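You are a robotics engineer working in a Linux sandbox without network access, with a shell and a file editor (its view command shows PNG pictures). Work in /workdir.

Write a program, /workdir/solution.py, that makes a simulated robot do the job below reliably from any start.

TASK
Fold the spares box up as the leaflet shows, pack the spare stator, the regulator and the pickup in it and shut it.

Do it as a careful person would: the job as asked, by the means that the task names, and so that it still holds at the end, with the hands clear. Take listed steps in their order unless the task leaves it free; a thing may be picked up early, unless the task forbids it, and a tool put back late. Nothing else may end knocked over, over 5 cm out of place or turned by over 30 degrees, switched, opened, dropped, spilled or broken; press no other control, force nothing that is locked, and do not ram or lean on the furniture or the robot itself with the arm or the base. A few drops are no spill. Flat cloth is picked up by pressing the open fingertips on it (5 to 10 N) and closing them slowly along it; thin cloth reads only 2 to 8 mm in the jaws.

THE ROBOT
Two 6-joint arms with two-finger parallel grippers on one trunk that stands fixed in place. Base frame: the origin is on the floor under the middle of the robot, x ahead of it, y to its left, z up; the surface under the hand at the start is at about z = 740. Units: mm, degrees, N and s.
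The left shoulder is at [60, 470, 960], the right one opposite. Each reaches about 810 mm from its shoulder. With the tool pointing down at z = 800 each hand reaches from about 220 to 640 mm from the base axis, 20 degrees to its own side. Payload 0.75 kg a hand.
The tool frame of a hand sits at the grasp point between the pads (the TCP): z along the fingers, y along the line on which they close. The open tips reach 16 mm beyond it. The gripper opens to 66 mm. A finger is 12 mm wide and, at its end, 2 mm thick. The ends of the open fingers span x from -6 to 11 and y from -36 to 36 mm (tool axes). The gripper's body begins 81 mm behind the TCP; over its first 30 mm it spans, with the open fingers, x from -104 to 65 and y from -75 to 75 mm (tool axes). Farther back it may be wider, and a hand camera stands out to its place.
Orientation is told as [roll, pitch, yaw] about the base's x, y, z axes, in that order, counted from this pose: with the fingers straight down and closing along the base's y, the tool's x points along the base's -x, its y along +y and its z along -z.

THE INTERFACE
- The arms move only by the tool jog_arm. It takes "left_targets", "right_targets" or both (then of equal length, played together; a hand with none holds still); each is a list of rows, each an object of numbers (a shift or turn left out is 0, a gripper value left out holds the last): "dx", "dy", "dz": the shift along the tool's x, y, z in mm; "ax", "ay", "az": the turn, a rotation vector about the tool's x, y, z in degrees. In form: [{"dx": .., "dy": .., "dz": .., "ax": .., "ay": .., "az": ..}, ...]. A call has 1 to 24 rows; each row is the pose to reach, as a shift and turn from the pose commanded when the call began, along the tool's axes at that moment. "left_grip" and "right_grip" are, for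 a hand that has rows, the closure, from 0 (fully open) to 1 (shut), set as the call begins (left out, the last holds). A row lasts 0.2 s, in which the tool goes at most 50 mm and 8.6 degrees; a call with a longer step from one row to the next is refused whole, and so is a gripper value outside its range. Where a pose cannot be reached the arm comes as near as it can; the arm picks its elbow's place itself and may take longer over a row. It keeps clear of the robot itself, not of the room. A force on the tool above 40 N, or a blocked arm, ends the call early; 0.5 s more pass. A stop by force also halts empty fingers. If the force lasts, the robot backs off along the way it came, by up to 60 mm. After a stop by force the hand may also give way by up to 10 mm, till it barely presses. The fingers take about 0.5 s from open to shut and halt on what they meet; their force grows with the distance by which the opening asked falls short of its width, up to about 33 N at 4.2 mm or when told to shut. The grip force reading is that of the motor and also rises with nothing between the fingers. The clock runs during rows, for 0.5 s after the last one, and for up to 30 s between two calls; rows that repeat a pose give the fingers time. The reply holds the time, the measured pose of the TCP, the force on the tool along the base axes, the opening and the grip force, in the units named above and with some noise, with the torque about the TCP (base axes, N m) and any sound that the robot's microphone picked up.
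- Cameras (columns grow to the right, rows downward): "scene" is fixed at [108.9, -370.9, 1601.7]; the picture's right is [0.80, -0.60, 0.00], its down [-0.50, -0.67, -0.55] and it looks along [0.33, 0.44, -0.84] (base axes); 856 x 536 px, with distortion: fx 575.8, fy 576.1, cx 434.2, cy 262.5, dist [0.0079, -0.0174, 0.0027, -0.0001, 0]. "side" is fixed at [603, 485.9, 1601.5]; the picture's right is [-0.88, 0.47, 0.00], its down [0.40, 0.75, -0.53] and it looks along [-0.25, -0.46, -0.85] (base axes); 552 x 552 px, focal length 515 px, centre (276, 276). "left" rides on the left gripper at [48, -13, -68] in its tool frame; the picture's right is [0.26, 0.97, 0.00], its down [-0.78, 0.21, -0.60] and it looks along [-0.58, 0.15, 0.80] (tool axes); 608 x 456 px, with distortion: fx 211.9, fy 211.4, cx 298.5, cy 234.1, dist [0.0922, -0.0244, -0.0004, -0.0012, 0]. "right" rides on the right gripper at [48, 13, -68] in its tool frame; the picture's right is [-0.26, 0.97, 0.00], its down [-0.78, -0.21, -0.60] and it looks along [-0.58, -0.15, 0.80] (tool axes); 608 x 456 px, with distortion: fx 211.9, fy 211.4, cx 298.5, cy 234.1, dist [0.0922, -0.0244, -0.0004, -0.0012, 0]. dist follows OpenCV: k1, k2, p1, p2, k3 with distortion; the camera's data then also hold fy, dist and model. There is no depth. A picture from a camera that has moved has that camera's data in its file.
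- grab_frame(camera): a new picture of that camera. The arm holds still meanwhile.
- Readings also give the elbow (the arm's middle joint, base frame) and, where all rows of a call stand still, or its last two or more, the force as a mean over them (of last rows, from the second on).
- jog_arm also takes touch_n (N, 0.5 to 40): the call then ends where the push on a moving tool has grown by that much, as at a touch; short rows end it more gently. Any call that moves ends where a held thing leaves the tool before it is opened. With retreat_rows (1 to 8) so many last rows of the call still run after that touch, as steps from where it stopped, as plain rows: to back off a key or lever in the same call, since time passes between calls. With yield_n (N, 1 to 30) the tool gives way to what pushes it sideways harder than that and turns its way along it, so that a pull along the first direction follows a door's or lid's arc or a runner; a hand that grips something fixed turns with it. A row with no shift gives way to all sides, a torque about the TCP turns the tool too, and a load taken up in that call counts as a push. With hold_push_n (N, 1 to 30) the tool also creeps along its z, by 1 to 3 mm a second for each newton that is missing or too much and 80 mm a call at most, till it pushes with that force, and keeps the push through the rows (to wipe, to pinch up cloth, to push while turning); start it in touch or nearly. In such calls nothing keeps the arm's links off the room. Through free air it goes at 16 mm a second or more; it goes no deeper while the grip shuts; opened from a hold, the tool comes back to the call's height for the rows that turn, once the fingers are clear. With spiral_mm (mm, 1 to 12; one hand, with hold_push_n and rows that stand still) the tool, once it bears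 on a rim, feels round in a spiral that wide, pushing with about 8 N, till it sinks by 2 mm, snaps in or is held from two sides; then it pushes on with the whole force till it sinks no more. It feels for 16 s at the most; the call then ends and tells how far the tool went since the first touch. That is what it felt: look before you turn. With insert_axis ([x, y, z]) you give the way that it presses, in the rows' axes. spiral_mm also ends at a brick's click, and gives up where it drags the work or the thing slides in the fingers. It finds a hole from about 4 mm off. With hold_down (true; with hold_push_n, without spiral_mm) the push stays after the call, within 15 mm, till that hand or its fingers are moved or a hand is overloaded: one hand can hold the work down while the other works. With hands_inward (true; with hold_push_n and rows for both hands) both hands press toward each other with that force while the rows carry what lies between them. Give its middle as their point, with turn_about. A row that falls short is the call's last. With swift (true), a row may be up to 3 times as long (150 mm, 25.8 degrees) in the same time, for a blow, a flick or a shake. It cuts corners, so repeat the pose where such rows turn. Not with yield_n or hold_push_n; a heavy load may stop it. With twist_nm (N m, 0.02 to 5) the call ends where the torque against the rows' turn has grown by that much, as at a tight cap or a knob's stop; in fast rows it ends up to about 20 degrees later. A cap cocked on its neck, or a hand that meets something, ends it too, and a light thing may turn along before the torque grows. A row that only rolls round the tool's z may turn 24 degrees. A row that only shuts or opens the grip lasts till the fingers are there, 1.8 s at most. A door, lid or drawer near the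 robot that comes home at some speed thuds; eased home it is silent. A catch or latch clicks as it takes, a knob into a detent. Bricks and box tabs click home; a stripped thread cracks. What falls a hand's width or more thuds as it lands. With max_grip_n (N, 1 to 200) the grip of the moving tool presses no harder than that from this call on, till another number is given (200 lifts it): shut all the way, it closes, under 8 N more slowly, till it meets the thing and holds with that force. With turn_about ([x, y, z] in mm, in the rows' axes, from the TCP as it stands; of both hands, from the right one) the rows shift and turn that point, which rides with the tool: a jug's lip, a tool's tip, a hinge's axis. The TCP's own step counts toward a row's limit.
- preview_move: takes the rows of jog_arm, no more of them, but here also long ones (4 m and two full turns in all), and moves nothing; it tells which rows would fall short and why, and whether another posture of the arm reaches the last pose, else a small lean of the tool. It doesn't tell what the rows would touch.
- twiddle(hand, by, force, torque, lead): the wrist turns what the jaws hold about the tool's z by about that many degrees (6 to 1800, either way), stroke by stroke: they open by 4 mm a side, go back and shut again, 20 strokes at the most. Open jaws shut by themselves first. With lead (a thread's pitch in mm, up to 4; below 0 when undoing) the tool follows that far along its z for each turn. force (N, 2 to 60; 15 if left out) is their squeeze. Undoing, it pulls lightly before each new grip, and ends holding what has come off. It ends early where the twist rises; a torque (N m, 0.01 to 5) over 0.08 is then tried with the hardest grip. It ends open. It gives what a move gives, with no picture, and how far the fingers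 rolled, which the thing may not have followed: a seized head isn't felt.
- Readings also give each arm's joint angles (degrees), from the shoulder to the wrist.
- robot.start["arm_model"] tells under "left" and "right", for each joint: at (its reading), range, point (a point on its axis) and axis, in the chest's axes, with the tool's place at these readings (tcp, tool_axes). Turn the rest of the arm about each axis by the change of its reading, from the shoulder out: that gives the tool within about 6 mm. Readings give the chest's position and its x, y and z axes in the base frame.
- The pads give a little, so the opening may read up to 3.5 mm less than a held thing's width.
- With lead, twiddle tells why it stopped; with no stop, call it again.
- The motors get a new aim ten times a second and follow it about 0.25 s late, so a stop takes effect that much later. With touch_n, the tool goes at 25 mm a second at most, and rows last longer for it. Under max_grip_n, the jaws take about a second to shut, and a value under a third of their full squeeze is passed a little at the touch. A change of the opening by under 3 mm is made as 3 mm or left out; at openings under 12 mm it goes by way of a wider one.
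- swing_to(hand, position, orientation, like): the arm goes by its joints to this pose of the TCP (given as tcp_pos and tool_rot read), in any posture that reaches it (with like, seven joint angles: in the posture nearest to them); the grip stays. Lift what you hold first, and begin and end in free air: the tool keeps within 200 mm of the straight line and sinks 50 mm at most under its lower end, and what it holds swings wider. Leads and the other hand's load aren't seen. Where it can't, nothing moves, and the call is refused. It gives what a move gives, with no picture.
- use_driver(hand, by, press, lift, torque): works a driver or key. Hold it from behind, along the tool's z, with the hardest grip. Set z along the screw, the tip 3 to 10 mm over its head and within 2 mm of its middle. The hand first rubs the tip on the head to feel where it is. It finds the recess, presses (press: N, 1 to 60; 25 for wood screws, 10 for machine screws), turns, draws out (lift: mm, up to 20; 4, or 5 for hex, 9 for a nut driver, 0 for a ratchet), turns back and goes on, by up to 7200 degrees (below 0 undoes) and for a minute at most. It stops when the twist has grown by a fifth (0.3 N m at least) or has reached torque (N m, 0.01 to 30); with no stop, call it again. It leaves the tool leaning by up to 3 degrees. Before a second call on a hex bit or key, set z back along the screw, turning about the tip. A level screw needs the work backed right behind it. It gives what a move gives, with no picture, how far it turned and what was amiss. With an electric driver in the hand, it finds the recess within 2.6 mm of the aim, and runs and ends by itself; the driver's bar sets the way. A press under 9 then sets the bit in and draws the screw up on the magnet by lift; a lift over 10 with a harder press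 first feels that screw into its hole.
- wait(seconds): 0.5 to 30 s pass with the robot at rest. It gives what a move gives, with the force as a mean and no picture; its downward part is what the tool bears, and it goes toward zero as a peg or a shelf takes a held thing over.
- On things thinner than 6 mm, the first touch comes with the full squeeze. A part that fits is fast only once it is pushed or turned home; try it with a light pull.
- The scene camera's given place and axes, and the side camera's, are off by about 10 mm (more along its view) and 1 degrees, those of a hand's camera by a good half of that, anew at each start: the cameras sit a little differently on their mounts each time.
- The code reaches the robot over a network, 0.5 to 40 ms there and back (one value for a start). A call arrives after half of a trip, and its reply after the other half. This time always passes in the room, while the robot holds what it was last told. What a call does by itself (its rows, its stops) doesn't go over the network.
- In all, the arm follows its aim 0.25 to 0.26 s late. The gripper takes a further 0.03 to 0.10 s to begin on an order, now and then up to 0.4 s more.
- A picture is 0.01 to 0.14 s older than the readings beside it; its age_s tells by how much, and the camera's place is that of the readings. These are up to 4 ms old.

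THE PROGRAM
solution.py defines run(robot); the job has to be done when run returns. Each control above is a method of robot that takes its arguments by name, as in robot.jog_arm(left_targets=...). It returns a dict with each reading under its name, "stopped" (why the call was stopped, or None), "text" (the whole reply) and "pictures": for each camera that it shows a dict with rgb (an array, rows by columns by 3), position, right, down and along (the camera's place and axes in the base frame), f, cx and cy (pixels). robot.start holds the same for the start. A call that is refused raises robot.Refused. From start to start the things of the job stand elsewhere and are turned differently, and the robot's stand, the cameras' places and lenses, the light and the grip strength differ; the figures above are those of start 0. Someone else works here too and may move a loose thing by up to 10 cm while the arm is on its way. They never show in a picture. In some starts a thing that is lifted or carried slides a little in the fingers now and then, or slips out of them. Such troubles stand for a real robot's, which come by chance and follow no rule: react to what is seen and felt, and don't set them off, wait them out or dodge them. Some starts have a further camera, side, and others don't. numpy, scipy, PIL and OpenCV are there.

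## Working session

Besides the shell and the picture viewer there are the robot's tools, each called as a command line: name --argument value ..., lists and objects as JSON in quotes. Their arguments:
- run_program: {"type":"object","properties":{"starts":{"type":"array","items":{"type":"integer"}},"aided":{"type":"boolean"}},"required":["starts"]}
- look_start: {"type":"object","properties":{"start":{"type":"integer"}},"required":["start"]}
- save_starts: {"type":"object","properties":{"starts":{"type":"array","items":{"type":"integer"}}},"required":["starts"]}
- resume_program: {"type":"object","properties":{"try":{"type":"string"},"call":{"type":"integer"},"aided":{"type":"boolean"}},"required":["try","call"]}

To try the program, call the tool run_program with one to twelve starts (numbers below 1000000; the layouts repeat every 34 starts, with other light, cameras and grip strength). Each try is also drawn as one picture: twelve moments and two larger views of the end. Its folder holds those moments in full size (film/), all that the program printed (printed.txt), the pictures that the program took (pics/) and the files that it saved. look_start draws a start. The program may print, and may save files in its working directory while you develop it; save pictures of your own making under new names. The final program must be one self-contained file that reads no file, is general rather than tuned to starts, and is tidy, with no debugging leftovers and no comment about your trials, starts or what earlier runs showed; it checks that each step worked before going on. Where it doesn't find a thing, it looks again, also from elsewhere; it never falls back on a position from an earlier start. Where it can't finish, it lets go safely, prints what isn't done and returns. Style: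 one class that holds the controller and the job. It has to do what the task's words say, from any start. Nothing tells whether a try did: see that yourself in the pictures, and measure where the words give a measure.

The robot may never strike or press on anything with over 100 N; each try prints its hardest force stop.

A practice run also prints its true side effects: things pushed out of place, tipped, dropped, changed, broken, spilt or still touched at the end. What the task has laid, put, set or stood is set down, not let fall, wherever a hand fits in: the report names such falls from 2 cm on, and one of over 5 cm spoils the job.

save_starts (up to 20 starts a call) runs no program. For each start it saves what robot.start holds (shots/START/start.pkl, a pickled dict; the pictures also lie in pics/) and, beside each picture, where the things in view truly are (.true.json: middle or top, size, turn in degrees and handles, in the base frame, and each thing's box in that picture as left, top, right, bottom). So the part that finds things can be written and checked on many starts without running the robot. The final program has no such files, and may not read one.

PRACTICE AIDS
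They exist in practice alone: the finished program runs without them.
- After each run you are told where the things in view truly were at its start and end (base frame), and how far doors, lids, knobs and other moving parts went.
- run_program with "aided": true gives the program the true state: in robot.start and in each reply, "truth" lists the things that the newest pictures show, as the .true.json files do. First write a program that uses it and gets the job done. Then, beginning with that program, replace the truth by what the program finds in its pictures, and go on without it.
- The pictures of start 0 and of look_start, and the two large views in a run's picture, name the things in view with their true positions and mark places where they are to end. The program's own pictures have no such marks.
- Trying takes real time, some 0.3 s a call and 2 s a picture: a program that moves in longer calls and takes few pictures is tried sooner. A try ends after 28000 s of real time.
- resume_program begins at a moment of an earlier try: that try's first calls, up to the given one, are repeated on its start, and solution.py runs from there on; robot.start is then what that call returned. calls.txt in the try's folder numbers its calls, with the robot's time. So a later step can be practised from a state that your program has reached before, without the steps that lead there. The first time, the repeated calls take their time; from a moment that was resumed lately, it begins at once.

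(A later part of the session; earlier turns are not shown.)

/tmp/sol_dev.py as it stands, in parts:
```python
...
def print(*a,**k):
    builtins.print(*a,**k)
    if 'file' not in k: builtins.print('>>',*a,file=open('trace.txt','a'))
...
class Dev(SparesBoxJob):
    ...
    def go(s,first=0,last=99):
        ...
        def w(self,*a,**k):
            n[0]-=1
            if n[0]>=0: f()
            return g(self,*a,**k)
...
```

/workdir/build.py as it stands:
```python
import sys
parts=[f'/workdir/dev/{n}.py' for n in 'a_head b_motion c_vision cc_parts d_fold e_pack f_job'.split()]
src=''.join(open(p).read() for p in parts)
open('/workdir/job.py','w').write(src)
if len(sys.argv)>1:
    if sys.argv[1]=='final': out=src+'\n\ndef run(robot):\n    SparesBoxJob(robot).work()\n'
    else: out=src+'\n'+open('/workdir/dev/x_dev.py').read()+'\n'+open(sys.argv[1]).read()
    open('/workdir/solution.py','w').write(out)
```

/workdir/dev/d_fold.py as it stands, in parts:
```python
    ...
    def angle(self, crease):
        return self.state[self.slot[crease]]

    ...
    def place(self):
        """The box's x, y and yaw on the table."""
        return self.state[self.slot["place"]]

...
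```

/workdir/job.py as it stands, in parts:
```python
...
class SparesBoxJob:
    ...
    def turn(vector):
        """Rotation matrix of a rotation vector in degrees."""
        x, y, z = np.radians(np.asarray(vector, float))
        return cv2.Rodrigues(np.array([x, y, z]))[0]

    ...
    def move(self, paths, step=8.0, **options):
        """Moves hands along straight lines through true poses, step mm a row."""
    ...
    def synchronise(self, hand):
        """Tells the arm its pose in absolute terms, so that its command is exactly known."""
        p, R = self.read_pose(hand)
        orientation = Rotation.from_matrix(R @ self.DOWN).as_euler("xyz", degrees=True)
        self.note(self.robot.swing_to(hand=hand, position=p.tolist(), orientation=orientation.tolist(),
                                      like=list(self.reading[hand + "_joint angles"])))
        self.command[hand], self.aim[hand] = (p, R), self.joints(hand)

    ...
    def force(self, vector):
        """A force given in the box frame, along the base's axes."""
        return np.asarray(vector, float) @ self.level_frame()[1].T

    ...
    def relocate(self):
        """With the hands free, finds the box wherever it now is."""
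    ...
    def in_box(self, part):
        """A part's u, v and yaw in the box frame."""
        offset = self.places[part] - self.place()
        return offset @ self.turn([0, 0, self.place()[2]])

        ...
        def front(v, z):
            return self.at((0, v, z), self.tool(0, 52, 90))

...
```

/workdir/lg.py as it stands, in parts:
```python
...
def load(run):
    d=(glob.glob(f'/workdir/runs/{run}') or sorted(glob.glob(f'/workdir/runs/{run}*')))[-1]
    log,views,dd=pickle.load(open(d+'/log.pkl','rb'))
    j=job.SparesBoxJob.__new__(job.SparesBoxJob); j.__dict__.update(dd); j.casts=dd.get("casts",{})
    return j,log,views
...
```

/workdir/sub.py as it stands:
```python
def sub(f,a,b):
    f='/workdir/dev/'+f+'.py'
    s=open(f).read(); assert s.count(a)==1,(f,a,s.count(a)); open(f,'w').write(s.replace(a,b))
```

```bash
cd /workdir && PYTHONPATH=. python3 - <<'E'
from sub import sub
sub('e_pack','front(-104, 93)]}','front(-104, 108)]}')
sub('e_pack','''        self.move({"right": [front(-56, 93)]}, step=5, push={"right": self.force((0, 2, 0))})
''','''        # On a falling path the finger meets the flap far enough from its crease, whether the lid is high or low.
        self.move({"right": [front(-54, 85)]}, step=5, push={"right": self.force((0, 2, 0))})
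''')
sub('e_pack','''    def in_box(self, part):
        """A part's u, v and yaw in the box frame."""
        offset = self.places[part] - self.place()
        return offset @ self.turn([0, 0, self.place()[2]])

    def floor_under(self, spot):
        u, v, _ = (np.r_[spot[:2], 0] - self.place()) @ self.turn([0, 0, self.place()[2]])
''','''    def in_box(self, place):
        """The u, v and yaw that an x, y and yaw on the table have in the box frame."""
        return (place - self.place()) @ self.turn([0, 0, self.place()[2]])

    def floor_under(self, spot):
        u, v, _ = self.in_box(np.r_[spot[:2], 0])
''')
sub('e_pack','self.in_box(part)[1] > -140','self.in_box(self.places[part])[1] > -140')
sub('e_pack','u, v, yaw = self.in_box(part)','u, v, yaw = self.in_box(self.places[part])')
sub('cc_parts','''        image[~plain] = ground
''','''        image[~plain] = ground
        u, v, _ = self.in_box(np.r_[spot[:2], 0])
        if self.angle("front") > 45 and abs(u) < 120 and -175 < v < -77:
            # The band of shadow along the front wall is evened out.
            band = np.percentile(image, 65, axis=1, keepdims=True) + 0.01
            image[:] = np.minimum(image * ground / band, image.max())
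''')
E
grep -n "in_box(" dev/*.py; grep -B14 -A3 "passed its limit" runs/103_start1023/trace.txt | cut -c1-170 | head -30; sed -n '/def fold_ear/,/def shift/p' dev/d_fold.py
python3 - <<'E'
import glob,os,cv2,numpy as np
f=sorted(glob.glob('runs/102_start1031/pics/*_scene.png'),key=lambda p:int(os.path.basename(p).split('_')[0]))
print([os.path.basename(p)[:-10] for p in f])
ims=[cv2.imread(p) for p in f]
d=np.abs(ims[0].astype(int)-ims[-1]).max(2)
cv2.imwrite('m.png',np.hstack([ims[0],ims[-1]]))
E
```

```text
dev/cc_parts.py:89:        u, v, _ = self.in_box(np.r_[spot[:2], 0])
dev/e_pack.py:25:    def in_box(self, place):
dev/e_pack.py:30:        u, v, _ = self.in_box(np.r_[spot[:2], 0])
dev/e_pack.py:152:        height = 70 if self.angle("front") > 45 and self.in_box(self.places[part])[1] > -140 else 42
dev/e_pack.py:185:        u, v, yaw = self.in_box(self.places[part])
327 ===== 9 turn the ears in ('front ear+',) 480.3 20:30
336 L hold:988<turn_in:1612  2 355 0.58 [338.8  23.   -0.3] [337.0, 25.0] 0.0 
337    touch_down:959<hold:989 l tip [ -0.9 151.8  14.6] miss [ 1.1 -1.7  1.1] F [-1.  0.  2.] w 65.7
338    touch_down:962<hold:989 l tip [ -0.1 151.    7.5] miss [ 0.2 -0.9  0.2] F [-4.  4.  7.] w 65.7
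339    bear:972<hold:990 l tip [  0.1 150.9   7.3] miss [0.  0.2 0.3] F [-3.  3. 16.] w 65.7
340    bear:972<turn_in:1615 l tip [  0.  150.8   7.2] miss [0.2 0.1 0. ] F [-4.  1. 16.] w 65.7
345 L fold_ear:1124<turn_in:1616  2 216 0.69 [340.2  22.2  -0.4] [338.0, 24.0] 0.0 front ear+=-40/-40 side+=90/89
346    fold_ear:1126<turn_in:1616 r tip [ 124.3 -104.4   39.8] miss [-0.5 -0.6 -0.9] F [0. 2. 1.] w 35.7
349    fold_ear:1131<turn_in:1616 r tip [ 88.1 -31.9  39.8] miss [ 2.2 -0.9  0.3] F [-5. -8.  1.] w 1.9
350    fold_ear:1132<turn_in:1616 r tip [ 57.9 -72.5  41. ] miss [ 1.6 -0.6  2.8] F [ 4.  7. -3.] w 1.9
352    fold_ear:1136<turn_in:1616 r tip [  59.7 -138.    99.5] miss [-0.2 -0.2 -0.7] F [ 4.  4. -0.] w 35.7
356 L turn_in:1617<attempt:1742  4 587 0.63 [342.8  20.2   0.6] [341.0, 22.0] 1.0 front ear+=87/86 side+=90/90
356 ===== 10 turn the ears in ('front ear-',) 531.0 21:12
358    bear:972<drag:1004 l tip [ -1.7 151.3   7.1] miss [0.2 0.  0.1] F [-3.  2. 16.] w 65.7
359    # ['stops so far: 1, the hardest at 40 N', 'stopped in row 7 (left hand): the force on the tool passed its limit at 40 N (the readings are from after the stop); th
>> Trying to turn the ears in: stopped in row 7 (left hand): the force on the tool passed its limit at 40 N (the readings are from after the stop); the commanded pose is 
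359 LETGO None
361    let_go:1728<let_go:1865 l tip [ 34.7 176.6  74.1] miss [-4.2  4.  -7.2] F [ 2. -2. -3.] w 65.7
368 L search:928<relocate:951  4 853 0.7 [373.9  21.1   0.8] [372.0, 23.0] 1.0 front ear-=-42/-42 side-=92/90
    def fold_ear(self, hand, ear, over):
        """Takes an ear by its upper edge and swings it in."""
        s, end = 1 if ear[-1] == "+" else -1, 1 if ear.startswith("back") else -1
        side, spot = "side" + ear[-1], (134 * s, 115 * end)

        def pose(angle, lean, above=0.0):
            point = self.panel_point(ear, spot, **{ear: angle, side: lean})
            yaw = np.clip(s * end * (angle - 90) + self.place()[2], -103, 103) - self.place()[2]
            return self.at(point + (0, 0, above), self.tool(yaw))

        start, lean = self.angle(ear), self.angle(side)
        self.grip(hand, 36)
        self.approach(hand, pose(start, lean, 50))
        self.look({ear: (start - 15, start + 15), side: (lean - 12, lean + 12)}, self.HANDS)
        start, lean = self.angle(ear), self.angle(side)
        self.move({hand: [pose(start, lean)]}, free=True)
        self.settle(hand, within=2)
        self.grip(hand, 0)
        while over > 150 and self.inverse(hand, pose(over, 83))[1] < 1:
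            over -= 3
        self.move({hand: [pose(a, 83) for a in np.linspace(start, over, 24)]}, step=20)
        self.move({hand: [pose(a, 83) for a in np.linspace(over, over - 75, 8)]}, step=20)
        self.grip(hand, 36)
        # Only from the ear's outer, blue side can the camera tell how far it is turned.
        p, R = pose(over - 75, 83, 50)
        self.move({hand: [(p, R), (p + self.force((0, 65 * end, 5)), R)]}, step=20)
        self.state[self.slot[ear]] = over - 80

    def shift(self, hand, goal):
['000', '006', '035', '118', '128', '142', '154', '181', '202', '210', '220', '240', '261', '269', '289', '312', '320', '328', '342', '351', '372', '382', '406', '418', '424', '435', '455', '463', '485', '511', '518', '526', '532', '553', '569', '576', '596', '615', '623', '631', '637', '657', '672', '676', '684', '692', '698', '721', '729', '746', '763', '783', '807', '862']
```

View /workdir/runs/102_start1031/film.png

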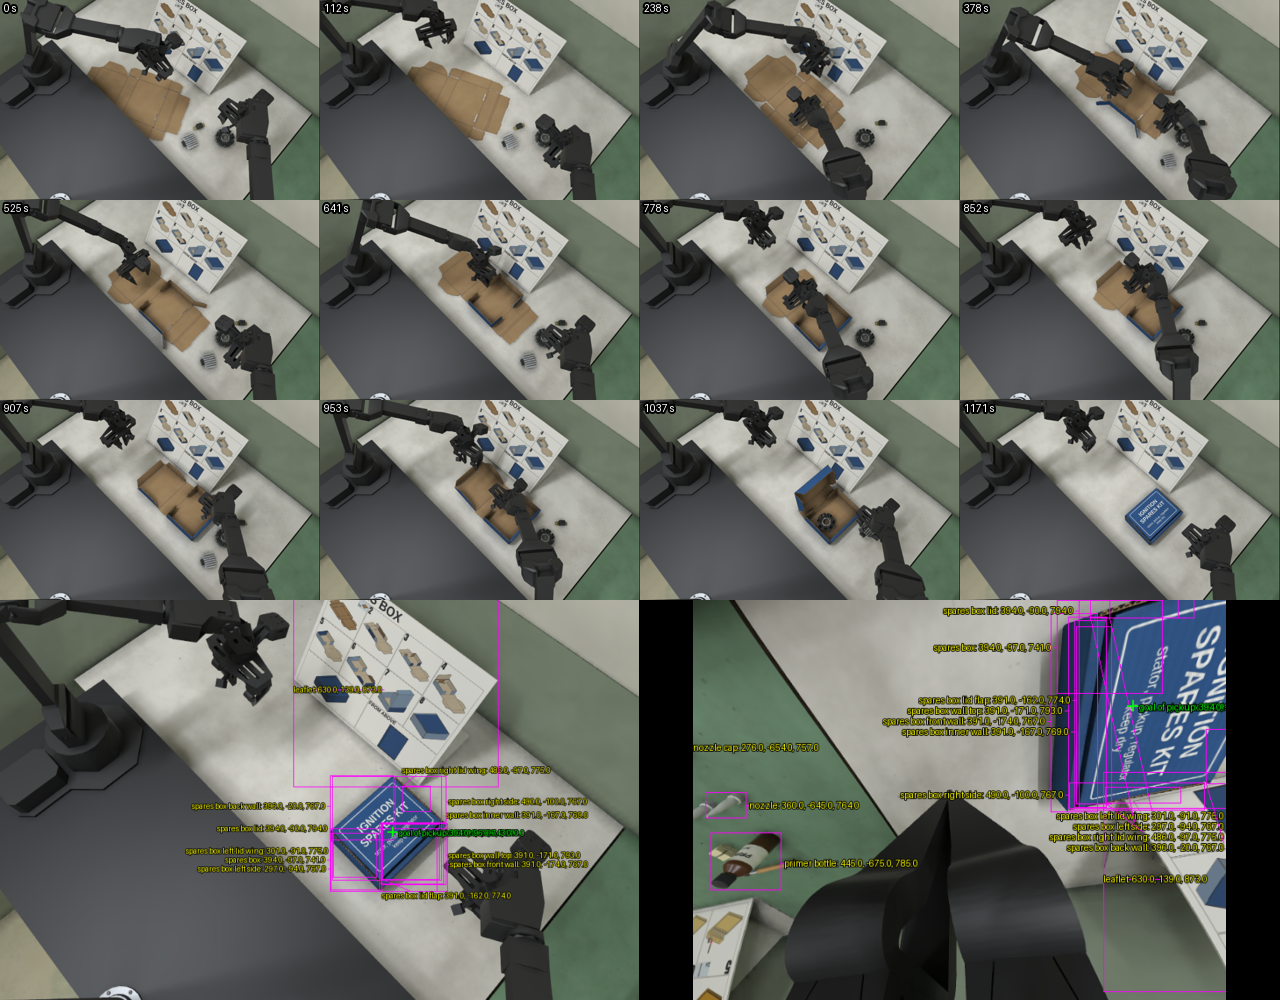

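```bash
cd /workdir && python3 - <<'E'
import glob,os,cv2,numpy as np,pickle
np.set_printoptions(precision=1,suppress=True,linewidth=200)
f=sorted(glob.glob('runs/102_start1031/pics/*_scene.png'),key=lambda p:int(os.path.basename(p).split('_')[0]))
ims=[cv2.imread(p,0) for p in f]
T=ims[1][90:150,560:640]
o=[]
for p,im in zip(f,ims):
    r=cv2.matchTemplate(im[50:190,520:680],T,cv2.TM_CCOEFF_NORMED); _,s,_,l=cv2.minMaxLoc(r); o.append(f"{os.path.basename(p)[:3]}:{l[0]-40},{l[1]-40}")
print(*o)
log=pickle.load(open('runs/103_start1023/log.pkl','rb'))[0]
for n,name,kw,r,c in log:
    if 357<=n<=360: print(n,name,{k:(len(v) if isinstance(v,list) else v) for k,v in kw.items()},np.array(r['left_tcp_pos']),np.array(r['left_contact_force']),np.array(r['left_torque']),np.array(r['right_tcp_pos']),r.get('stopped'))
    if n==359: print(np.array([[w.get(k,0) for k in('dx','dy','dz','ax','ay','az')] for w in kw['left_targets']]))
E
sed -n '/def bear/,/def flap_frame/p;/def shift/,/def bring_near/p' dev/d_fold.py; sed -n '/def send/,/def joint_miss/p' dev/b_motion.py
```

```text
000:0,0 006:0,0 035:0,0 118:0,0 128:0,0 142:0,0 154:0,0 181:0,0 202:0,0 210:0,0 220:3,-3 240:3,-3 261:3,-3 269:3,-3 289:3,-3 312:3,-3 320:3,-3 328:3,-3 342:3,-3 351:3,-3 372:3,-3 382:3,-3 406:3,-3 418:3,-3 424:3,-3 435:4,-4 455:6,-4 463:6,-4 485:6,-4 511:6,-4 518:6,-4 526:6,-4 532:6,-4 553:6,-4 569:6,-4 576:6,-4 596:6,-4 615:6,-4 623:6,-4 631:6,-4 637:6,-4 657:6,-4 672:6,-4 676:6,-4 684:6,-4 692:6,-4 698:6,-4 721:6,-4 729:6,-4 746:6,-4 763:6,-4 783:6,-4 807:6,-4 862:6,-4
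357 jog_arm {'right_targets': 13} [335.  178.7 760.5] [-2.   1.3 16.4] [ 0.   0.4 -0. ] [ 350.7 -297.1  931.4] None
358 jog_arm {'left_targets': 2} [335.  178.7 760.4] [-3.   2.3 16.4] [ 0.1  0.2 -0.2] [ 350.6 -297.2  931.4] None
359 jog_arm {'left_targets': 7} [366.7 180.5 760.7] [1.3 1.7 4.8] [ 0.1  0.1 -0.1] [ 350.9 -297.2  931.3] stopped in row 7 (left hand): the force on the tool passed its limit at 40 N (the readings are from after the stop); the commanded pose is now the measured one
[[ 8.  21.6 -6.4 -2.1 -0.  -1.8]
 [ 9.5 28.2 -6.8 -2.2  0.  -1.8]
 [11.  34.9 -7.2 -2.2  0.1 -1.8]
 [12.5 41.5 -7.6 -2.2  0.2 -1.8]
 [14.1 48.2 -8.  -2.3  0.3 -1.8]
 [15.6 54.8 -8.4 -2.3  0.4 -1.9]
 [17.2 61.5 -8.8 -2.3  0.5 -1.9]]
360 swing_to {'hand': 'right', 'position': 3, 'orientation': 3, 'like': 7} [366.7 180.5 760.8] [ 1.6 -0.2  3.9] [ 0.   0.1 -0.1] [ 350.7 -297.4  929.2] None
    def bear(self, hand, down, across=(0, 0)):
        """Sets the force with which a hand presses where it stands, across being in the box frame."""
        (p, R), aimed = self.pose(hand), self.aimed(hand)[1]
        pose = p + self.TIP * (R[:, 2] - aimed[:, 2]), aimed
        self.move({hand: [pose] * 2}, push={hand: self.force((*across, -down))})
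        lack = down + self.FRICTION - self.reading[hand + "_contact_force"][2]
        if abs(lack) > 4:
            self.move({hand: [pose] * 2}, push={hand: self.force((*across, -down - np.clip(lack, -6, 10)))})

    def hold(self, hand, u, v, tilt=28.0, narrow=False, turned=0.0, alone=True):
        """Presses the card onto the table with both fingertips, set apart across the box or else together."""
        way, turn = 1 if hand == "right" else -1, self.turn([0, 0, turned])
        if self.holds.get(hand) == (u, v, turned) and np.linalg.norm((self.tip(hand) - turn @ (u, v, 0))[:2]) < 12:
            return
        R = turn @ self.tool(0 if narrow else 90 * way, tilt, 90 * way)
        if alone:
            self.park(self.other(hand))
        self.rise(hand, 90)
        self.approach(hand, self.at(turn @ (u, v, 80), R))
        self.grip(hand, 0 if narrow else 66)
        self.look(cameras=(hand, "scene"))
        self.touch_down(hand, turn @ (u, v, self.CARD), R, within=5)
        self.bear(hand, 10)
        self.holds[hand] = u, v, turned

    def drag(self, goal):
        """Slides the box under the hands that hold it down, toward an x, y and yaw on the table."""
        def fingertips():
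            ends = [p + side * R[:, 1] for p, R in map(self.pose, self.holds) for side in (-33, 33)]
            return np.array(ends) @ (1, 1j, 0)

        def carried(pose, place):
            turn = self.turn([0, 0, place[2] - start[2]])
            return np.r_[place[:2], 0] + turn @ (pose[0] - np.r_[start[:2], 0]), turn @ pose[1]

        for hand in self.holds:
            self.bear(hand, 10)
        poses, before = {hand: self.pose(hand) for hand in self.holds}, fingertips()
        start, aim = self.place(), np.array(goal, float)
        for _ in range(2):
            miss = goal - self.place()
            if np.linalg.norm(miss[:2]) < 4 and abs(miss[2]) < 1.5:
                break
            places = np.linspace(aim - miss, aim, int(abs(miss[2]) / 10) + 2)[1:]
            paths = {hand: [carried(pose, place) for place in places] for hand, pose in poses.items()}
            ways = {hand: (path[-1][0] - self.pose(hand)[0])[:2] for hand, path in paths.items()}
            self.move(paths, push={h: (*(4.5 * way / max(np.linalg.norm(way), 5)), -10) for h, way in ways.items()})
            after = fingertips()
            turned = np.angle(np.vdot(before - before.mean(), after - after.mean()))
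            middle = after.mean() + np.exp(1j * turned) * (complex(*start[:2]) - before.mean())
            self.state[self.slot["place"]] = middle.real, middle.imag, start[2] + np.degrees(turned)
            aim += np.clip(goal - self.place(), (-10, -10, -5), (10, 10, 5))
        for hand in self.holds:
            self.bear(hand, 10)
        self.look(shifted=(10, 10, 8), anywhere=True)

    def flap_frame(self, hinge, outward):
    def shift(self, hand, goal):
        """Drags the box, which the hand holds down, to the goal. One hand can turn it only a little."""
        steer = 9 if abs(self.holds[hand][1]) < 100 else 2
        beyond = np.zeros(3)
        for slack in (1.2, 1.4, 1.7, 2, 2.4):
            miss = goal - self.place()
            if np.linalg.norm(miss[:2]) < 10 * slack and (abs(miss[2]) < 5 * slack or steer < 5):
                return
            self.park(self.other(hand))
            self.drag(self.place() + np.clip(miss + beyond, (-300, -300, -steer), (300, 300, steer)))
            beyond = np.clip(goal - self.place(), (-8, -8, -4), (8, 8, 4)) * 0.7
        raise self.Setback("the box doesn't follow the hand")

    def bring_near(self, goal, reach, turn):
    def send(self, rows, **options):
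        """Plays rows of poses, as the readings would show them."""
        targets = {}
        for hand, poses in rows.items():
            p0, R0 = self.command[hand]
            steps = [np.r_[R0.T @ (p - p0), self.turn_of(R0.T @ R)].tolist() for p, R in poses]
            targets[hand + "_targets"] = [dict(zip(("dx", "dy", "dz", "ax", "ay", "az"), s)) for s in steps]
        self.shut_jaws.update({h: options[h + "_grip"] == 1 for h in rows if h + "_grip" in options})
        reply = self.note(self.robot.jog_arm(**targets, **options))
        if not reply["stopped"] and "short" not in reply["text"]:
            self.command.update({hand: poses[-1] for hand, poses in rows.items()})
            return
        for hand in self.HANDS if reply["stopped"] else rows:
            self.command[hand], self.aim[hand] = self.read_pose(hand), self.joints(hand)
            self.way[hand], self.push[hand] = np.zeros(6), np.zeros(3)
            self.trail_cov[hand][:, 0, 0] += 0.5
        raise self.Setback(reply["stopped"] or "a pose was out of reach")

    def drive(self, courses, push=None, free=False, rest=0, **options):
        """Leads the joints through rows of angles. With free, what they miss by is taken as friction."""
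        rows = {}
        for hand, course in courses.items():
            force = np.asarray((push or {}).get(hand, np.zeros(3)), float)
            forces = force if force.ndim == 2 else [force] * len(course)
            rows[hand] = []
            for q, force in zip(course, forces):
                step = q - self.aim[hand]
                self.way[hand] = np.clip(self.way[hand] + step / 0.04, -1, 1)
                self.trail_cov[hand][:, 0, 0] += 0.001 * np.abs(step[:3]).sum()
                self.aim[hand], self.push[hand] = q, force
                rows[hand].append(self.forward(hand, q + self.lead(hand, q, self.way[hand], force))[:2])
        rows = self.subdivide({h: self.command[h] for h in rows}, rows, 49, 8.4)
        rows = {hand: poses + poses[-1:] * rest for hand, poses in rows.items()}
        for first in range(0, len(next(iter(rows.values()))), 24):
            self.send({hand: poses[first:first + 24] for hand, poses in rows.items()}, **options)
        for hand in courses if free else ():
            for j, miss in enumerate(self.joint_miss(hand)):
                H, P = np.array([1, self.way[hand][j]]), self.trail_cov[hand][j] + np.diag([0.06, 0.02]) ** 2
                gain = P @ H / (H @ P @ H + 0.05 ** 2)
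                self.trail[hand][j] = np.clip(self.trail[hand][j] + gain * miss, (-2, -0.4), (2, 0.4))
                self.trail_cov[hand][j] = P - np.outer(gain, H @ P)

    def joint_miss(self, hand):
```

```bash
cd /workdir && cat > dev/g3.py <<'E'
FILM=('close_lid',); CAMS=('side','right'); PATIENCE=2
def run(robot):
    j=Dev(robot,'/workdir/runs/103_start1025/ck_19.pkl'); j.shown={}
    for h in j.HANDS: j.synchronise(h)
    j.loose={"back": (20, 95), "lid": (30, 100)}; j.relocate(); j.T('side','scene')
    j.go(19,19)
E
python3 build.py dev/g3.py
```

```text
(no output)
```

resume_program --try "102_start1025" --call 774 --aided true

```text
start 1025: the program ran to its end; ended at 1200 s after 108 calls; force stops 0; side effects: none; picture: runs/110_start1025/film.png
truly, at the start (base frame, mm): spares box middle [319.0, 71.0, 741.0], turned 8.0 degrees; spare stator middle [540.0, -284.0, 753.0], turned 108.0 degrees; spares box inside top [318.0, 73.0, 743.0], turned 8.0 degrees; regulator middle [420.0, -217.0, 751.0], turned -24.0 degrees; pickup middle [379.0, -342.0, 750.0], turned 74.0 degrees; spares box front wall middle [332.0, -30.0, 741.0], turned to -0.0 degrees (shut 90.0, open 0.0); spares box left side middle [198.0, 55.0, 741.0], turned to -0.0 degrees (shut 90.0, open 0.0); spares box wall top middle [336.0, -59.0, 741.0], turned to -0.0 degrees (shut 90.0, open 0.0); spares box left front ear middle [211.0, -47.0, 741.0], turned to -0.0 degrees (shut 90.0, open 0.0); spares box inner wall middle [340.0, -87.0, 741.0], turned to -0.0 degrees (shut 90.0, open 0.0); spares box back wall middle [305.0, 172.0, 741.0], turned to -0.0 degrees (shut 90.0, open 0.0); spares box left back ear middle [184.0, 156.0, 741.0], turned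 to 0.0 degrees (shut 90.0, open 0.0); spares box right side middle [440.0, 87.0, 741.0], turned to 0.0 degrees (shut 90.0, open 0.0); spares box right front ear middle [453.0, -14.0, 741.0], turned to -0.0 degrees (shut 90.0, open 0.0); spares box right back ear middle [426.0, 188.0, 741.0], turned to 0.0 degrees (shut 90.0, open 0.0); spares box lid middle [292.0, 268.0, 741.0], turned to 0.0 degrees (shut 90.0, open 0.0)
truly, at the end (base frame, mm): spares box middle [392.0, -75.0, 741.0], turned 2.0 degrees; spares box inside top [392.0, -73.0, 743.0], turned 2.0 degrees; spares box wall top middle [394.0, -148.0, 793.0], turned to 83.9 degrees (shut 90.0, open 0.0); spares box front wall middle [394.0, -152.0, 767.0], turned to 89.5 degrees (shut 90.0, open 0.0); spares box inner wall middle [393.0, -144.0, 768.0], turned to 95.3 degrees (shut 90.0, open 0.0); spares box lid flap middle [393.0, -140.0, 765.0], turned to 85.0 degrees (shut 90.0, open 0.0); spares box lid middle [391.0, -68.0, 789.0], turned to 94.8 degrees (shut 90.0, open 0.0); spares box left side middle [295.0, -77.0, 767.0], turned to 89.8 degrees (shut 90.0, open 0.0); spares box left lid wing middle [299.0, -72.0, 770.0], turned to 88.0 degrees (shut 90.0, open 0.0); spares box right side middle [488.0, -72.0, 767.0], turned to 89.8 degrees (shut 90.0, open 0.0); spares box right lid wing middle [484.0, -68.0, 770.0], turned to 88.3 degrees (shut 90.0, open 0.0); spares box back wall middle [390.0, 3.0, 767.0], turned to 87.7 degrees (shut 90.0, open 0.0); leaflet middle [723.0, 220.0, 873.0], turned -89.0 degrees; nozzle middle [410.0, -645.0, 764.0], turned 90.0 degrees; nozzle cap middle [326.0, -654.0, 757.0], turned 93.0 degrees; nozzle cap middle [260.0, -654.0, 757.0], turned 90.0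 degrees
truly, parts that move: spares box front wall turns from 90 (shut) to 0 (open) degrees: -0 at the start, -0 to 90.5 on the way, 89.5 at the end; spares box left side turns from 90 (shut) to 0 (open) degrees: -0 at the start, -0 to 89.8 on the way, 89.8 at the end; spares box wall top turns from 90 (shut) to 0 (open) degrees: -0 at the start, -0 to 84.6 on the way, 83.9 at the end; spares box left front ear turns from 90 (shut) to 0 (open) degrees: -0 at the start, -0 to -0 on the way, -0 at the end; spares box inner wall turns from 90 (shut) to 0 (open) degrees: -0 at the start, -0 to 95.9 on the way, 95.3 at the end; spares box back wall turns from 90 (shut) to 0 (open) degrees: -0 at the start, -0 to 90.5 on the way, 87.7 at the end; spares box left back ear turns from 90 (shut) to 0 (open) degrees: 0 at the start, 0 to 90.1 on the way, 89.5 at the end; spares box right side turns from 90 (shut) to 0 (open) degrees: 0 at the start, 0 to 89.8 on the way, 89.8 at the end
T 699  box [402.0, -84.0, 741.0] 3.0 0 side-=90 side+=90 front ear-=90? front ear+=90? back ear-=88 back ear+=88? front=90 top=84 inner=95 back=52 lid=51 wing-=88 wing+=88 flap=39
DONE 799
```

```bash
cd /workdir && grep -E "close_lid:15(2[7-9]|3[0-7])| T | L |>>" $(ls -d runs/11*_start1025 | tail -1)/trace.txt | grep -vE "T \[.*\] [-0-9.]+ [0-9]+ $" | cut -c1-170
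```

```text
697 L search:933<relocate:956  4 279 0.49 [403.  -86.    2.2] [402.0, -84.0] 3.0 back=61/52 lid=41/51
697 L search:933<relocate:956  4 283 0.5 [403.  -86.    2.2] [402.0, -84.0] 3.0 back=60/52 lid=41/51
>> T 699  box [402.0, -84.0, 741.0] 3.0 0 side-=90 side+=90 front ear-=90? front ear+=90? back ear-=88 back ear+=88? front=90 top=84 inner=95 back=52 lid=51 wing-=88 wing
704 L tow:1185<shut:1704  2 62 0.44 [402.5 -86.2   1.7] [402.0, -84.0] 3.0 
714 L tow:1195<shut:1704  4 171 0.35 [393.9 -71.5   1. ] [392.0, -78.0] 2.0 
723 L close_lid:1516<shut:1705 FAILED 2 40 0.33 [393.9 -71.5   1. ] [392.0, -78.0] 2.0 
725 L close_lid:1516<shut:1705  4 273 0.49 [393.5 -71.    0.9] [392.0, -78.0] 2.0 
728      T [392.0, -77.0, 741.0] 2.0 0 back=50
741      T [392.0, -63.0, 741.0] 2.0 0 back ear-=90 back ear+=90 back=90 lid=48
746    close_lid:1528<shut:1705 l tip [ 0.9 58.1 66.3] miss [-1.1  0.2 -2.2] F [ 1.  4. -2.] w 65.9
748      T [393.0, -66.0, 741.0] 1.0 0 lid=51
749    close_lid:1528<shut:1705 l tip [-0.1 55.9 63.8] miss [-0.   0.  -2.3] F [-2.  5.  2.] w 65.9
751      T [393.0, -66.0, 741.0] 1.0 0 lid=58
752    close_lid:1528<shut:1705 l tip [ 0.3 54.4 61.6] miss [-0.4 -0.2 -2.3] F [-3.  6.  4.] w 65.9
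754      T [393.0, -66.0, 741.0] 1.0 0 lid=64
755    close_lid:1532<shut:1705 r tip [  -1.1 -103.6  109.1] miss [ 1.  -0.4 -1. ] F [ 1.  1. -2.] w 0.0
758    close_lid:1535<shut:1705 r tip [ -0.2 -54.   84.1] miss [0.2 0.1 1. ] F [-2. -5.  1.] w 0.0
760      T [390.0, -70.0, 741.0] 2.0 0 back=88 lid=67 flap=110
761    close_lid:1536<shut:1705 l tip [-1.8 52.5 53.7] miss [ 1.7 -1.4  0.1] F [-5.  9.  5.] w 65.9
761    close_lid:1536<shut:1705 r tip [  2.  -59.4  63.2] miss [-2.   1.4  0.8] F [ 0. -4.  0.] w 0.0
763      T [391.0, -70.0, 741.0] 2.0 0 lid=82 flap=107
766      T [391.0, -71.0, 741.0] 2.0 0 flap=93
769      T [392.0, -72.0, 741.0] 2.0 0 lid=86
772      T [391.0, -72.0, 741.0] 2.0 0 lid=93 flap=87
775      T [391.0, -72.0, 741.0] 2.0 0 back=90
784      T [392.0, -75.0, 741.0] 2.0 0 back=88
787      T [392.0, -75.0, 741.0] 2.0 0 lid=95 flap=85
799 L shut:1712<attempt:1747  4 218 0.44 [394.3 -79.6   0.6] [392.0, -75.0] 2.0 back=93/88 lid=88/95
>> DONE 799
```

```bash
cd /workdir && python3 build.py final && cp solution.py old/final_111.py && diff old/final_101.py solution.py; awk 'length>120' solution.py | wc -l; python3 -c "import solution"; python3 -m pyflakes solution.py 2>/dev/null; grep -nE "open\(|pickle|truth|print\(" solution.py
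```

```text
809a810,814
>         u, v, _ = self.in_box(np.r_[spot[:2], 0])
>         if self.angle("front") > 45 and abs(u) < 120 and -175 < v < -77:
>             # The band of shadow along the front wall is evened out.
>             band = np.percentile(image, 65, axis=1, keepdims=True) + 0.01
>             image[:] = np.minimum(image * ground / band, image.max())
1295,1298c1300,1302
<     def in_box(self, part):
<         """A part's u, v and yaw in the box frame."""
<         offset = self.places[part] - self.place()
<         return offset @ self.turn([0, 0, self.place()[2]])
---
>     def in_box(self, place):
>         """The u, v and yaw that an x, y and yaw on the table have in the box frame."""
>         return (place - self.place()) @ self.turn([0, 0, self.place()[2]])
1301c1305
<         u, v, _ = (np.r_[spot[:2], 0] - self.place()) @ self.turn([0, 0, self.place()[2]])
---
>         u, v, _ = self.in_box(np.r_[spot[:2], 0])
1423c1427
<         height = 70 if self.angle("front") > 45 and self.in_box(part)[1] > -140 else 42
---
>         height = 70 if self.angle("front") > 45 and self.in_box(self.places[part])[1] > -140 else 42
1456c1460
<         u, v, yaw = self.in_box(part)
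---
>         u, v, yaw = self.in_box(self.places[part])
1528c1532
<         self.move({"right": [front(-98, 35), front(-104, 93)]}, free=True)
---
>         self.move({"right": [front(-98, 35), front(-104, 108)]}, free=True)
1530c1534,1535
<         self.move({"right": [front(-56, 93)]}, step=5, push={"right": self.force((0, 2, 0))})
---
>         # On a falling path the finger meets the flap far enough from its crease, whether the lid is high or low.
>         self.move({"right": [front(-54, 85)]}, step=5, push={"right": self.force((0, 2, 0))})
0
1749:                print(f"Trying to {what}: {trouble}.")
1773:            print("The box is folded, packed and shut.")
1779:            print(f"Not done: I couldn't {what}, and left the steps after that.")
```

run_program --starts '[1035,1037,1038,1039,1040,1041,1042,1043,1044,1045,1057,1059]'

```text
start 1035: the program ran to its end; ended at 1025 s after 730 calls; force stops 0; side effects: none; picture: runs/111_start1035/film.png
truly, at the start (base frame, mm): spares box middle [323.0, 100.0, 741.0], turned 10.0 degrees; spare stator middle [551.0, -97.0, 753.0], turned 8.0 degrees; spares box inside top [323.0, 102.0, 743.0], turned 10.0 degrees; regulator middle [356.0, -341.0, 751.0], turned -118.0 degrees; pickup middle [475.0, -257.0, 750.0], turned -32.0 degrees; spares box front wall middle [341.0, -1.0, 741.0], turned to -0.0 degrees (shut 90.0, open 0.0); spares box wall top middle [346.0, -29.0, 741.0], turned to -0.0 degrees (shut 90.0, open 0.0); spares box right side middle [444.0, 122.0, 741.0], turned to 0.0 degrees (shut 90.0, open 0.0); spares box back wall middle [305.0, 201.0, 741.0], turned to -0.0 degrees (shut 90.0, open 0.0); spares box right front ear middle [461.0, 21.0, 741.0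], turned to -0.0 degrees (shut 90.0, open 0.0); spares box inner wall middle [351.0, -57.0, 741.0], turned to -0.0 degrees (shut 90.0, open 0.0); spares box left side middle [203.0, 79.0, 741.0], turned to 0.0 degrees (shut 90.0, open 0.0); spares box left front ear middle [221.0, -22.0, 741.0], turned to -0.0 degrees (shut 90.0, open 0.0); spares box right back ear middle [426.0, 222.0, 741.0], turned to 0.0 degrees (shut 90.0, open 0.0); spares box left back ear middle [185.0, 179.0, 741.0], turned to 0.0 degrees (shut 90.0, open 0.0); spares box lid middle [288.0, 296.0, 741.0], turned to 0.0 degrees (shut 90.0, open 0.0)
truly, at the end (base frame, mm): spares box middle [395.0, -81.0, 741.0], turned 1.0 degrees; spares box inside top [395.0, -79.0, 743.0], turned 1.0 degrees; spares box wall top middle [397.0, -155.0, 793.0], turned to 80.0 degrees (shut 90.0, open 0.0); spares box front wall middle [397.0, -158.0, 767.0], turned to 89.5 degrees (shut 90.0, open 0.0); spares box lid flap middle [396.0, -146.0, 775.0], turned to 88.3 degrees (shut 90.0, open 0.0); spares box inner wall middle [397.0, -151.0, 769.0], turned to 99.1 degrees (shut 90.0, open 0.0); spares box lid middle [395.0, -74.0, 794.0], turned to 91.2 degrees (shut 90.0, open 0.0); spares box left lid wing middle [303.0, -79.0, 775.0], turned to 90.2 degrees (shut 90.0, open 0.0); spares box left side middle [299.0, -83.0, 767.0], turned to 90.0 degrees (shut 90.0, open 0.0); leaflet middle [621.0, 227.0, 873.0], turned -90.0 degrees; spares box right lid wing middle [487.0, -76.0, 775.0], turned to 90.3 degrees (shut 90.0, open 0.0); spares box right side middle [492.0, -79.0, 767.0], turned to 89.8 degrees (shut 90.0, open 0.0); spares box back wall middle [394.0, -3.0, 767.0], turned to 87.4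 degrees (shut 90.0, open 0.0); nozzle middle [360.0, -645.0, 764.0], turned 90.0 degrees; nozzle cap middle [276.0, -654.0, 757.0], turned 93.0 degrees; primer bottle middle [445.0, -675.0, 785.0], turned -90.0 degrees
truly, parts that move: spares box front wall turns from 90 (shut) to 0 (open) degrees: -0 at the start, -1.5 to 90.6 on the way, 89.5 at the end; spares box wall top turns from 90 (shut) to 0 (open) degrees: -0 at the start, -0.6 to 98.5 on the way, 80 at the end; spares box right side turns from 90 (shut) to 0 (open) degrees: 0 at the start, 0 to 161.2 on the way, 89.8 at the end; spares box back wall turns from 90 (shut) to 0 (open) degrees: -0 at the start, -2.3 to 90.5 on the way, 87.4 at the end; spares box right front ear turns from 90 (shut) to 0 (open) degrees: -0 at the start, -78.7 to 162 on the way, 89.6 at the end; spares box inner wall turns from 90 (shut) to 0 (open) degrees: -0 at the start, -0 to 108.4 on the way, 99.1 at the end; spares box left side turns from 90 (shut) to 0 (open) degrees: 0 at the start, 0 to 162 on the way, 90 at the end; spares box left front ear turns from 90 (shut) to 0 (open) degrees: -0 at the start, -78.9 to 163.4 on the way, 89.6 at the end
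The box is folded, packed and shut.

start 1037: the program ran to its end; ended at 1098 s after 773 calls; force stops 0; side effects: none; picture: runs/111_start1037/film.png
truly, at the start (base frame, mm): spares box middle [483.0, 232.0, 741.0], turned 6.0 degrees; spare stator middle [539.0, -62.0, 753.0], turned 159.0 degrees; spares box inside top [483.0, 234.0, 743.0], turned 6.0 degrees; regulator middle [327.0, -107.0, 751.0], turned 111.0 degrees; pickup middle [362.0, -26.0, 750.0], turned -175.0 degrees; spares box left front ear middle [373.0, 117.0, 741.0], turned to -0.0 degrees (shut 90.0, open 0.0); spares box left side middle [362.0, 219.0, 741.0], turned to 0.0 degrees (shut 90.0, open 0.0); spares box inner wall middle [501.0, 74.0, 741.0], turned to -0.0 degrees (shut 90.0, open 0.0); spares box left back ear middle [351.0, 320.0, 741.0], turned to 0.0 degrees (shut 90.0, open 0.0); spares box wall top middle [498.0, 102.0, 741.0], turned to -0.0 degrees (shut 90.0, open 0.0); spares box front wall middle [494.0, 131.0, 741.0], turned to -0.0 degrees (shut 90.0, open 0.0); spares box back wall middle [472.0, 334.0, 741.0], turned to -0.0 degrees (shut 90.0, open 0.0); spares box left lid wing middle [351.0, 421.0, 741.0], turned to 0.0 degrees (shut 90.0, open 0.0); spares box lid middle [462.0, 430.0, 741.0], turned to 0.0 degrees (shut 90.0, open 0.0); spares box right side middle [605.0, 246.0, 741.0], turned to 0.0 degrees (shut 90.0, open 0.0); spares box right back ear middle [594.0, 347.0, 741.0], turned to 0.0 degrees (shut 90.0, open 0.0)
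truly, at the end (base frame, mm): spares box middle [391.0, -91.0, 741.0], turned 0.0 degrees; spares box inside top [391.0, -89.0, 743.0], turned 0.0 degrees; spares box wall top middle [391.0, -165.0, 793.0], turned to 80.0 degrees (shut 90.0, open 0.0); spares box front wall middle [391.0, -168.0, 767.0], turned to 89.5 degrees (shut 90.0, open 0.0); spares box lid flap middle [391.0, -156.0, 775.0], turned to 88.4 degrees (shut 90.0, open 0.0); spares box inner wall middle [391.0, -161.0, 769.0], turned to 99.0 degrees (shut 90.0, open 0.0); spares box lid middle [391.0, -84.0, 794.0], turned to 91.1 degrees (shut 90.0, open 0.0); spares box left lid wing middle [299.0, -88.0, 775.0], turned to 90.3 degrees (shut 90.0, open 0.0); spares box left side middle [294.0, -92.0, 767.0], turned to 89.6 degrees (shut 90.0, open 0.0); nozzle cap middle [376.0, -504.0, 757.0], turned 93.0 degrees; nozzle cap middle [310.0, -504.0, 757.0], turned 90.0 degrees; nozzle middle [460.0, -495.0, 764.0], turned 90.0 degrees; spares box right lid wing middle [483.0, -87.0, 775.0], turned to 90.0 degrees (shut 90.0, open 0.0); spares box right side middle [488.0, -91.0, 767.0], turned to 89.7 degrees (shut 90.0, open 0.0); nozzle middle [460.0, -545.0, 764.0], turned 90.0 degrees; spares box back wall middle [390.0, -13.0, 767.0], turned to 87.4 degrees (shut 90.0, open 0.0)
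truly, parts that move: spares box left front ear turns from 90 (shut) to 0 (open) degrees: -0 at the start, -78.8 to 162.3 on the way, 89.6 at the end; spares box left side turns from 90 (shut) to 0 (open) degrees: 0 at the start, 0 to 161.2 on the way, 89.6 at the end; spares box inner wall turns from 90 (shut) to 0 (open) degrees: -0 at the start, -0 to 110.2 on the way, 99 at the end; spares box left back ear turns from 90 (shut) to 0 (open) degrees: 0 at the start, -78.7 to 163.2 on the way, 89.4 at the end; spares box wall top turns from 90 (shut) to 0 (open) degrees: -0 at the start, -0.7 to 98.4 on the way, 80 at the end; spares box front wall turns from 90 (shut) to 0 (open) degrees: -0 at the start, -3.3 to 90.6 on the way, 89.5 at the end; spares box back wall turns from 90 (shut) to 0 (open) degrees: -0 at the start, -2.6 to 90.5 on the way, 87.4 at the end; spares box left lid wing turns from 90 (shut) to 0 (open) degrees: 0 at the start, 0 to 172 on the way, 90.3 at the end
The box is folded, packed and shut.

start 1038: the program ran to its end; ended at 1168 s after 825 calls; force stops 0; side effects: none; picture: runs/111_start1038/film.png
truly, at the start (base frame, mm): spares box middle [335.0, 206.0, 741.0], turned 10.0 degrees; spare stator middle [503.0, -89.0, 753.0], turned 176.0 degrees; spares box inside top [335.0, 208.0, 743.0], turned 10.0 degrees; regulator middle [291.0, -180.0, 751.0], turned 9.0 degrees; pickup middle [439.0, 3.0, 750.0], turned 49.0 degrees; spares box right back ear middle [438.0, 327.0, 741.0], turned to 0.0 degrees (shut 90.0, open 0.0); spares box right side middle [455.0, 226.0, 741.0], turned to 0.0 degrees (shut 90.0, open 0.0); spares box back wall middle [318.0, 307.0, 741.0], turned to -0.0 degrees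 (shut 90.0, open 0.0); spares box right lid wing middle [411.0, 424.0, 741.0], turned to 0.0 degrees (shut 90.0, open 0.0); spares box inner wall middle [361.0, 49.0, 741.0], turned to -0.0 degrees (shut 90.0, open 0.0); spares box lid middle [302.0, 403.0, 741.0], turned to 0.0 degrees (shut 90.0, open 0.0); spares box wall top middle [357.0, 77.0, 741.0], turned to -0.0 degrees (shut 90.0, open 0.0); spares box right front ear middle [472.0, 125.0, 741.0], turned to -0.0 degrees (shut 90.0, open 0.0); spares box front wall middle [352.0, 105.0, 741.0], turned to -0.0 degrees (shut 90.0, open 0.0); spares box left front ear middle [231.0, 85.0, 741.0], turned to -0.0 degrees (shut 90.0, open 0.0); spares box left back ear middle [198.0, 286.0, 741.0], turned to 0.0 degrees (shut 90.0, open 0.0)
truly, at the end (base frame, mm): spares box middle [385.0, -80.0, 741.0], turned 2.0 degrees; spares box inside top [385.0, -78.0, 743.0], turned 2.0 degrees; spares box wall top middle [387.0, -153.0, 793.0], turned to 80.2 degrees (shut 90.0, open 0.0); spares box front wall middle [388.0, -156.0, 767.0], turned to 89.5 degrees (shut 90.0, open 0.0); spares box lid flap middle [387.0, -145.0, 775.0], turned to 88.2 degrees (shut 90.0, open 0.0); spares box inner wall middle [387.0, -149.0, 769.0], turned to 98.9 degrees (shut 90.0, open 0.0); spares box lid middle [385.0, -72.0, 794.0], turned to 91.3 degrees (shut 90.0, open 0.0); spares box left lid wing middle [293.0, -79.0, 775.0], turned to 89.9 degrees (shut 90.0, open 0.0); spares box left side middle [289.0, -83.0, 767.0], turned to 89.9 degrees (shut 90.0, open 0.0); spares box right lid wing middle [477.0, -73.0, 775.0], turned to 90.0 degrees (shut 90.0, open 0.0); spares box right side middle [482.0, -77.0, 767.0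], turned to 89.9 degrees (shut 90.0, open 0.0); nozzle middle [410.0, -545.0, 764.0], turned 90.0 degrees; nozzle cap middle [326.0, -554.0, 757.0], turned 93.0 degrees; nozzle cap middle [260.0, -554.0, 757.0], turned 90.0 degrees; spares box back wall middle [383.0, -2.0, 767.0], turned to 87.4 degrees (shut 90.0, open 0.0); primer bottle middle [495.0, -575.0, 785.0], turned -90.0 degrees
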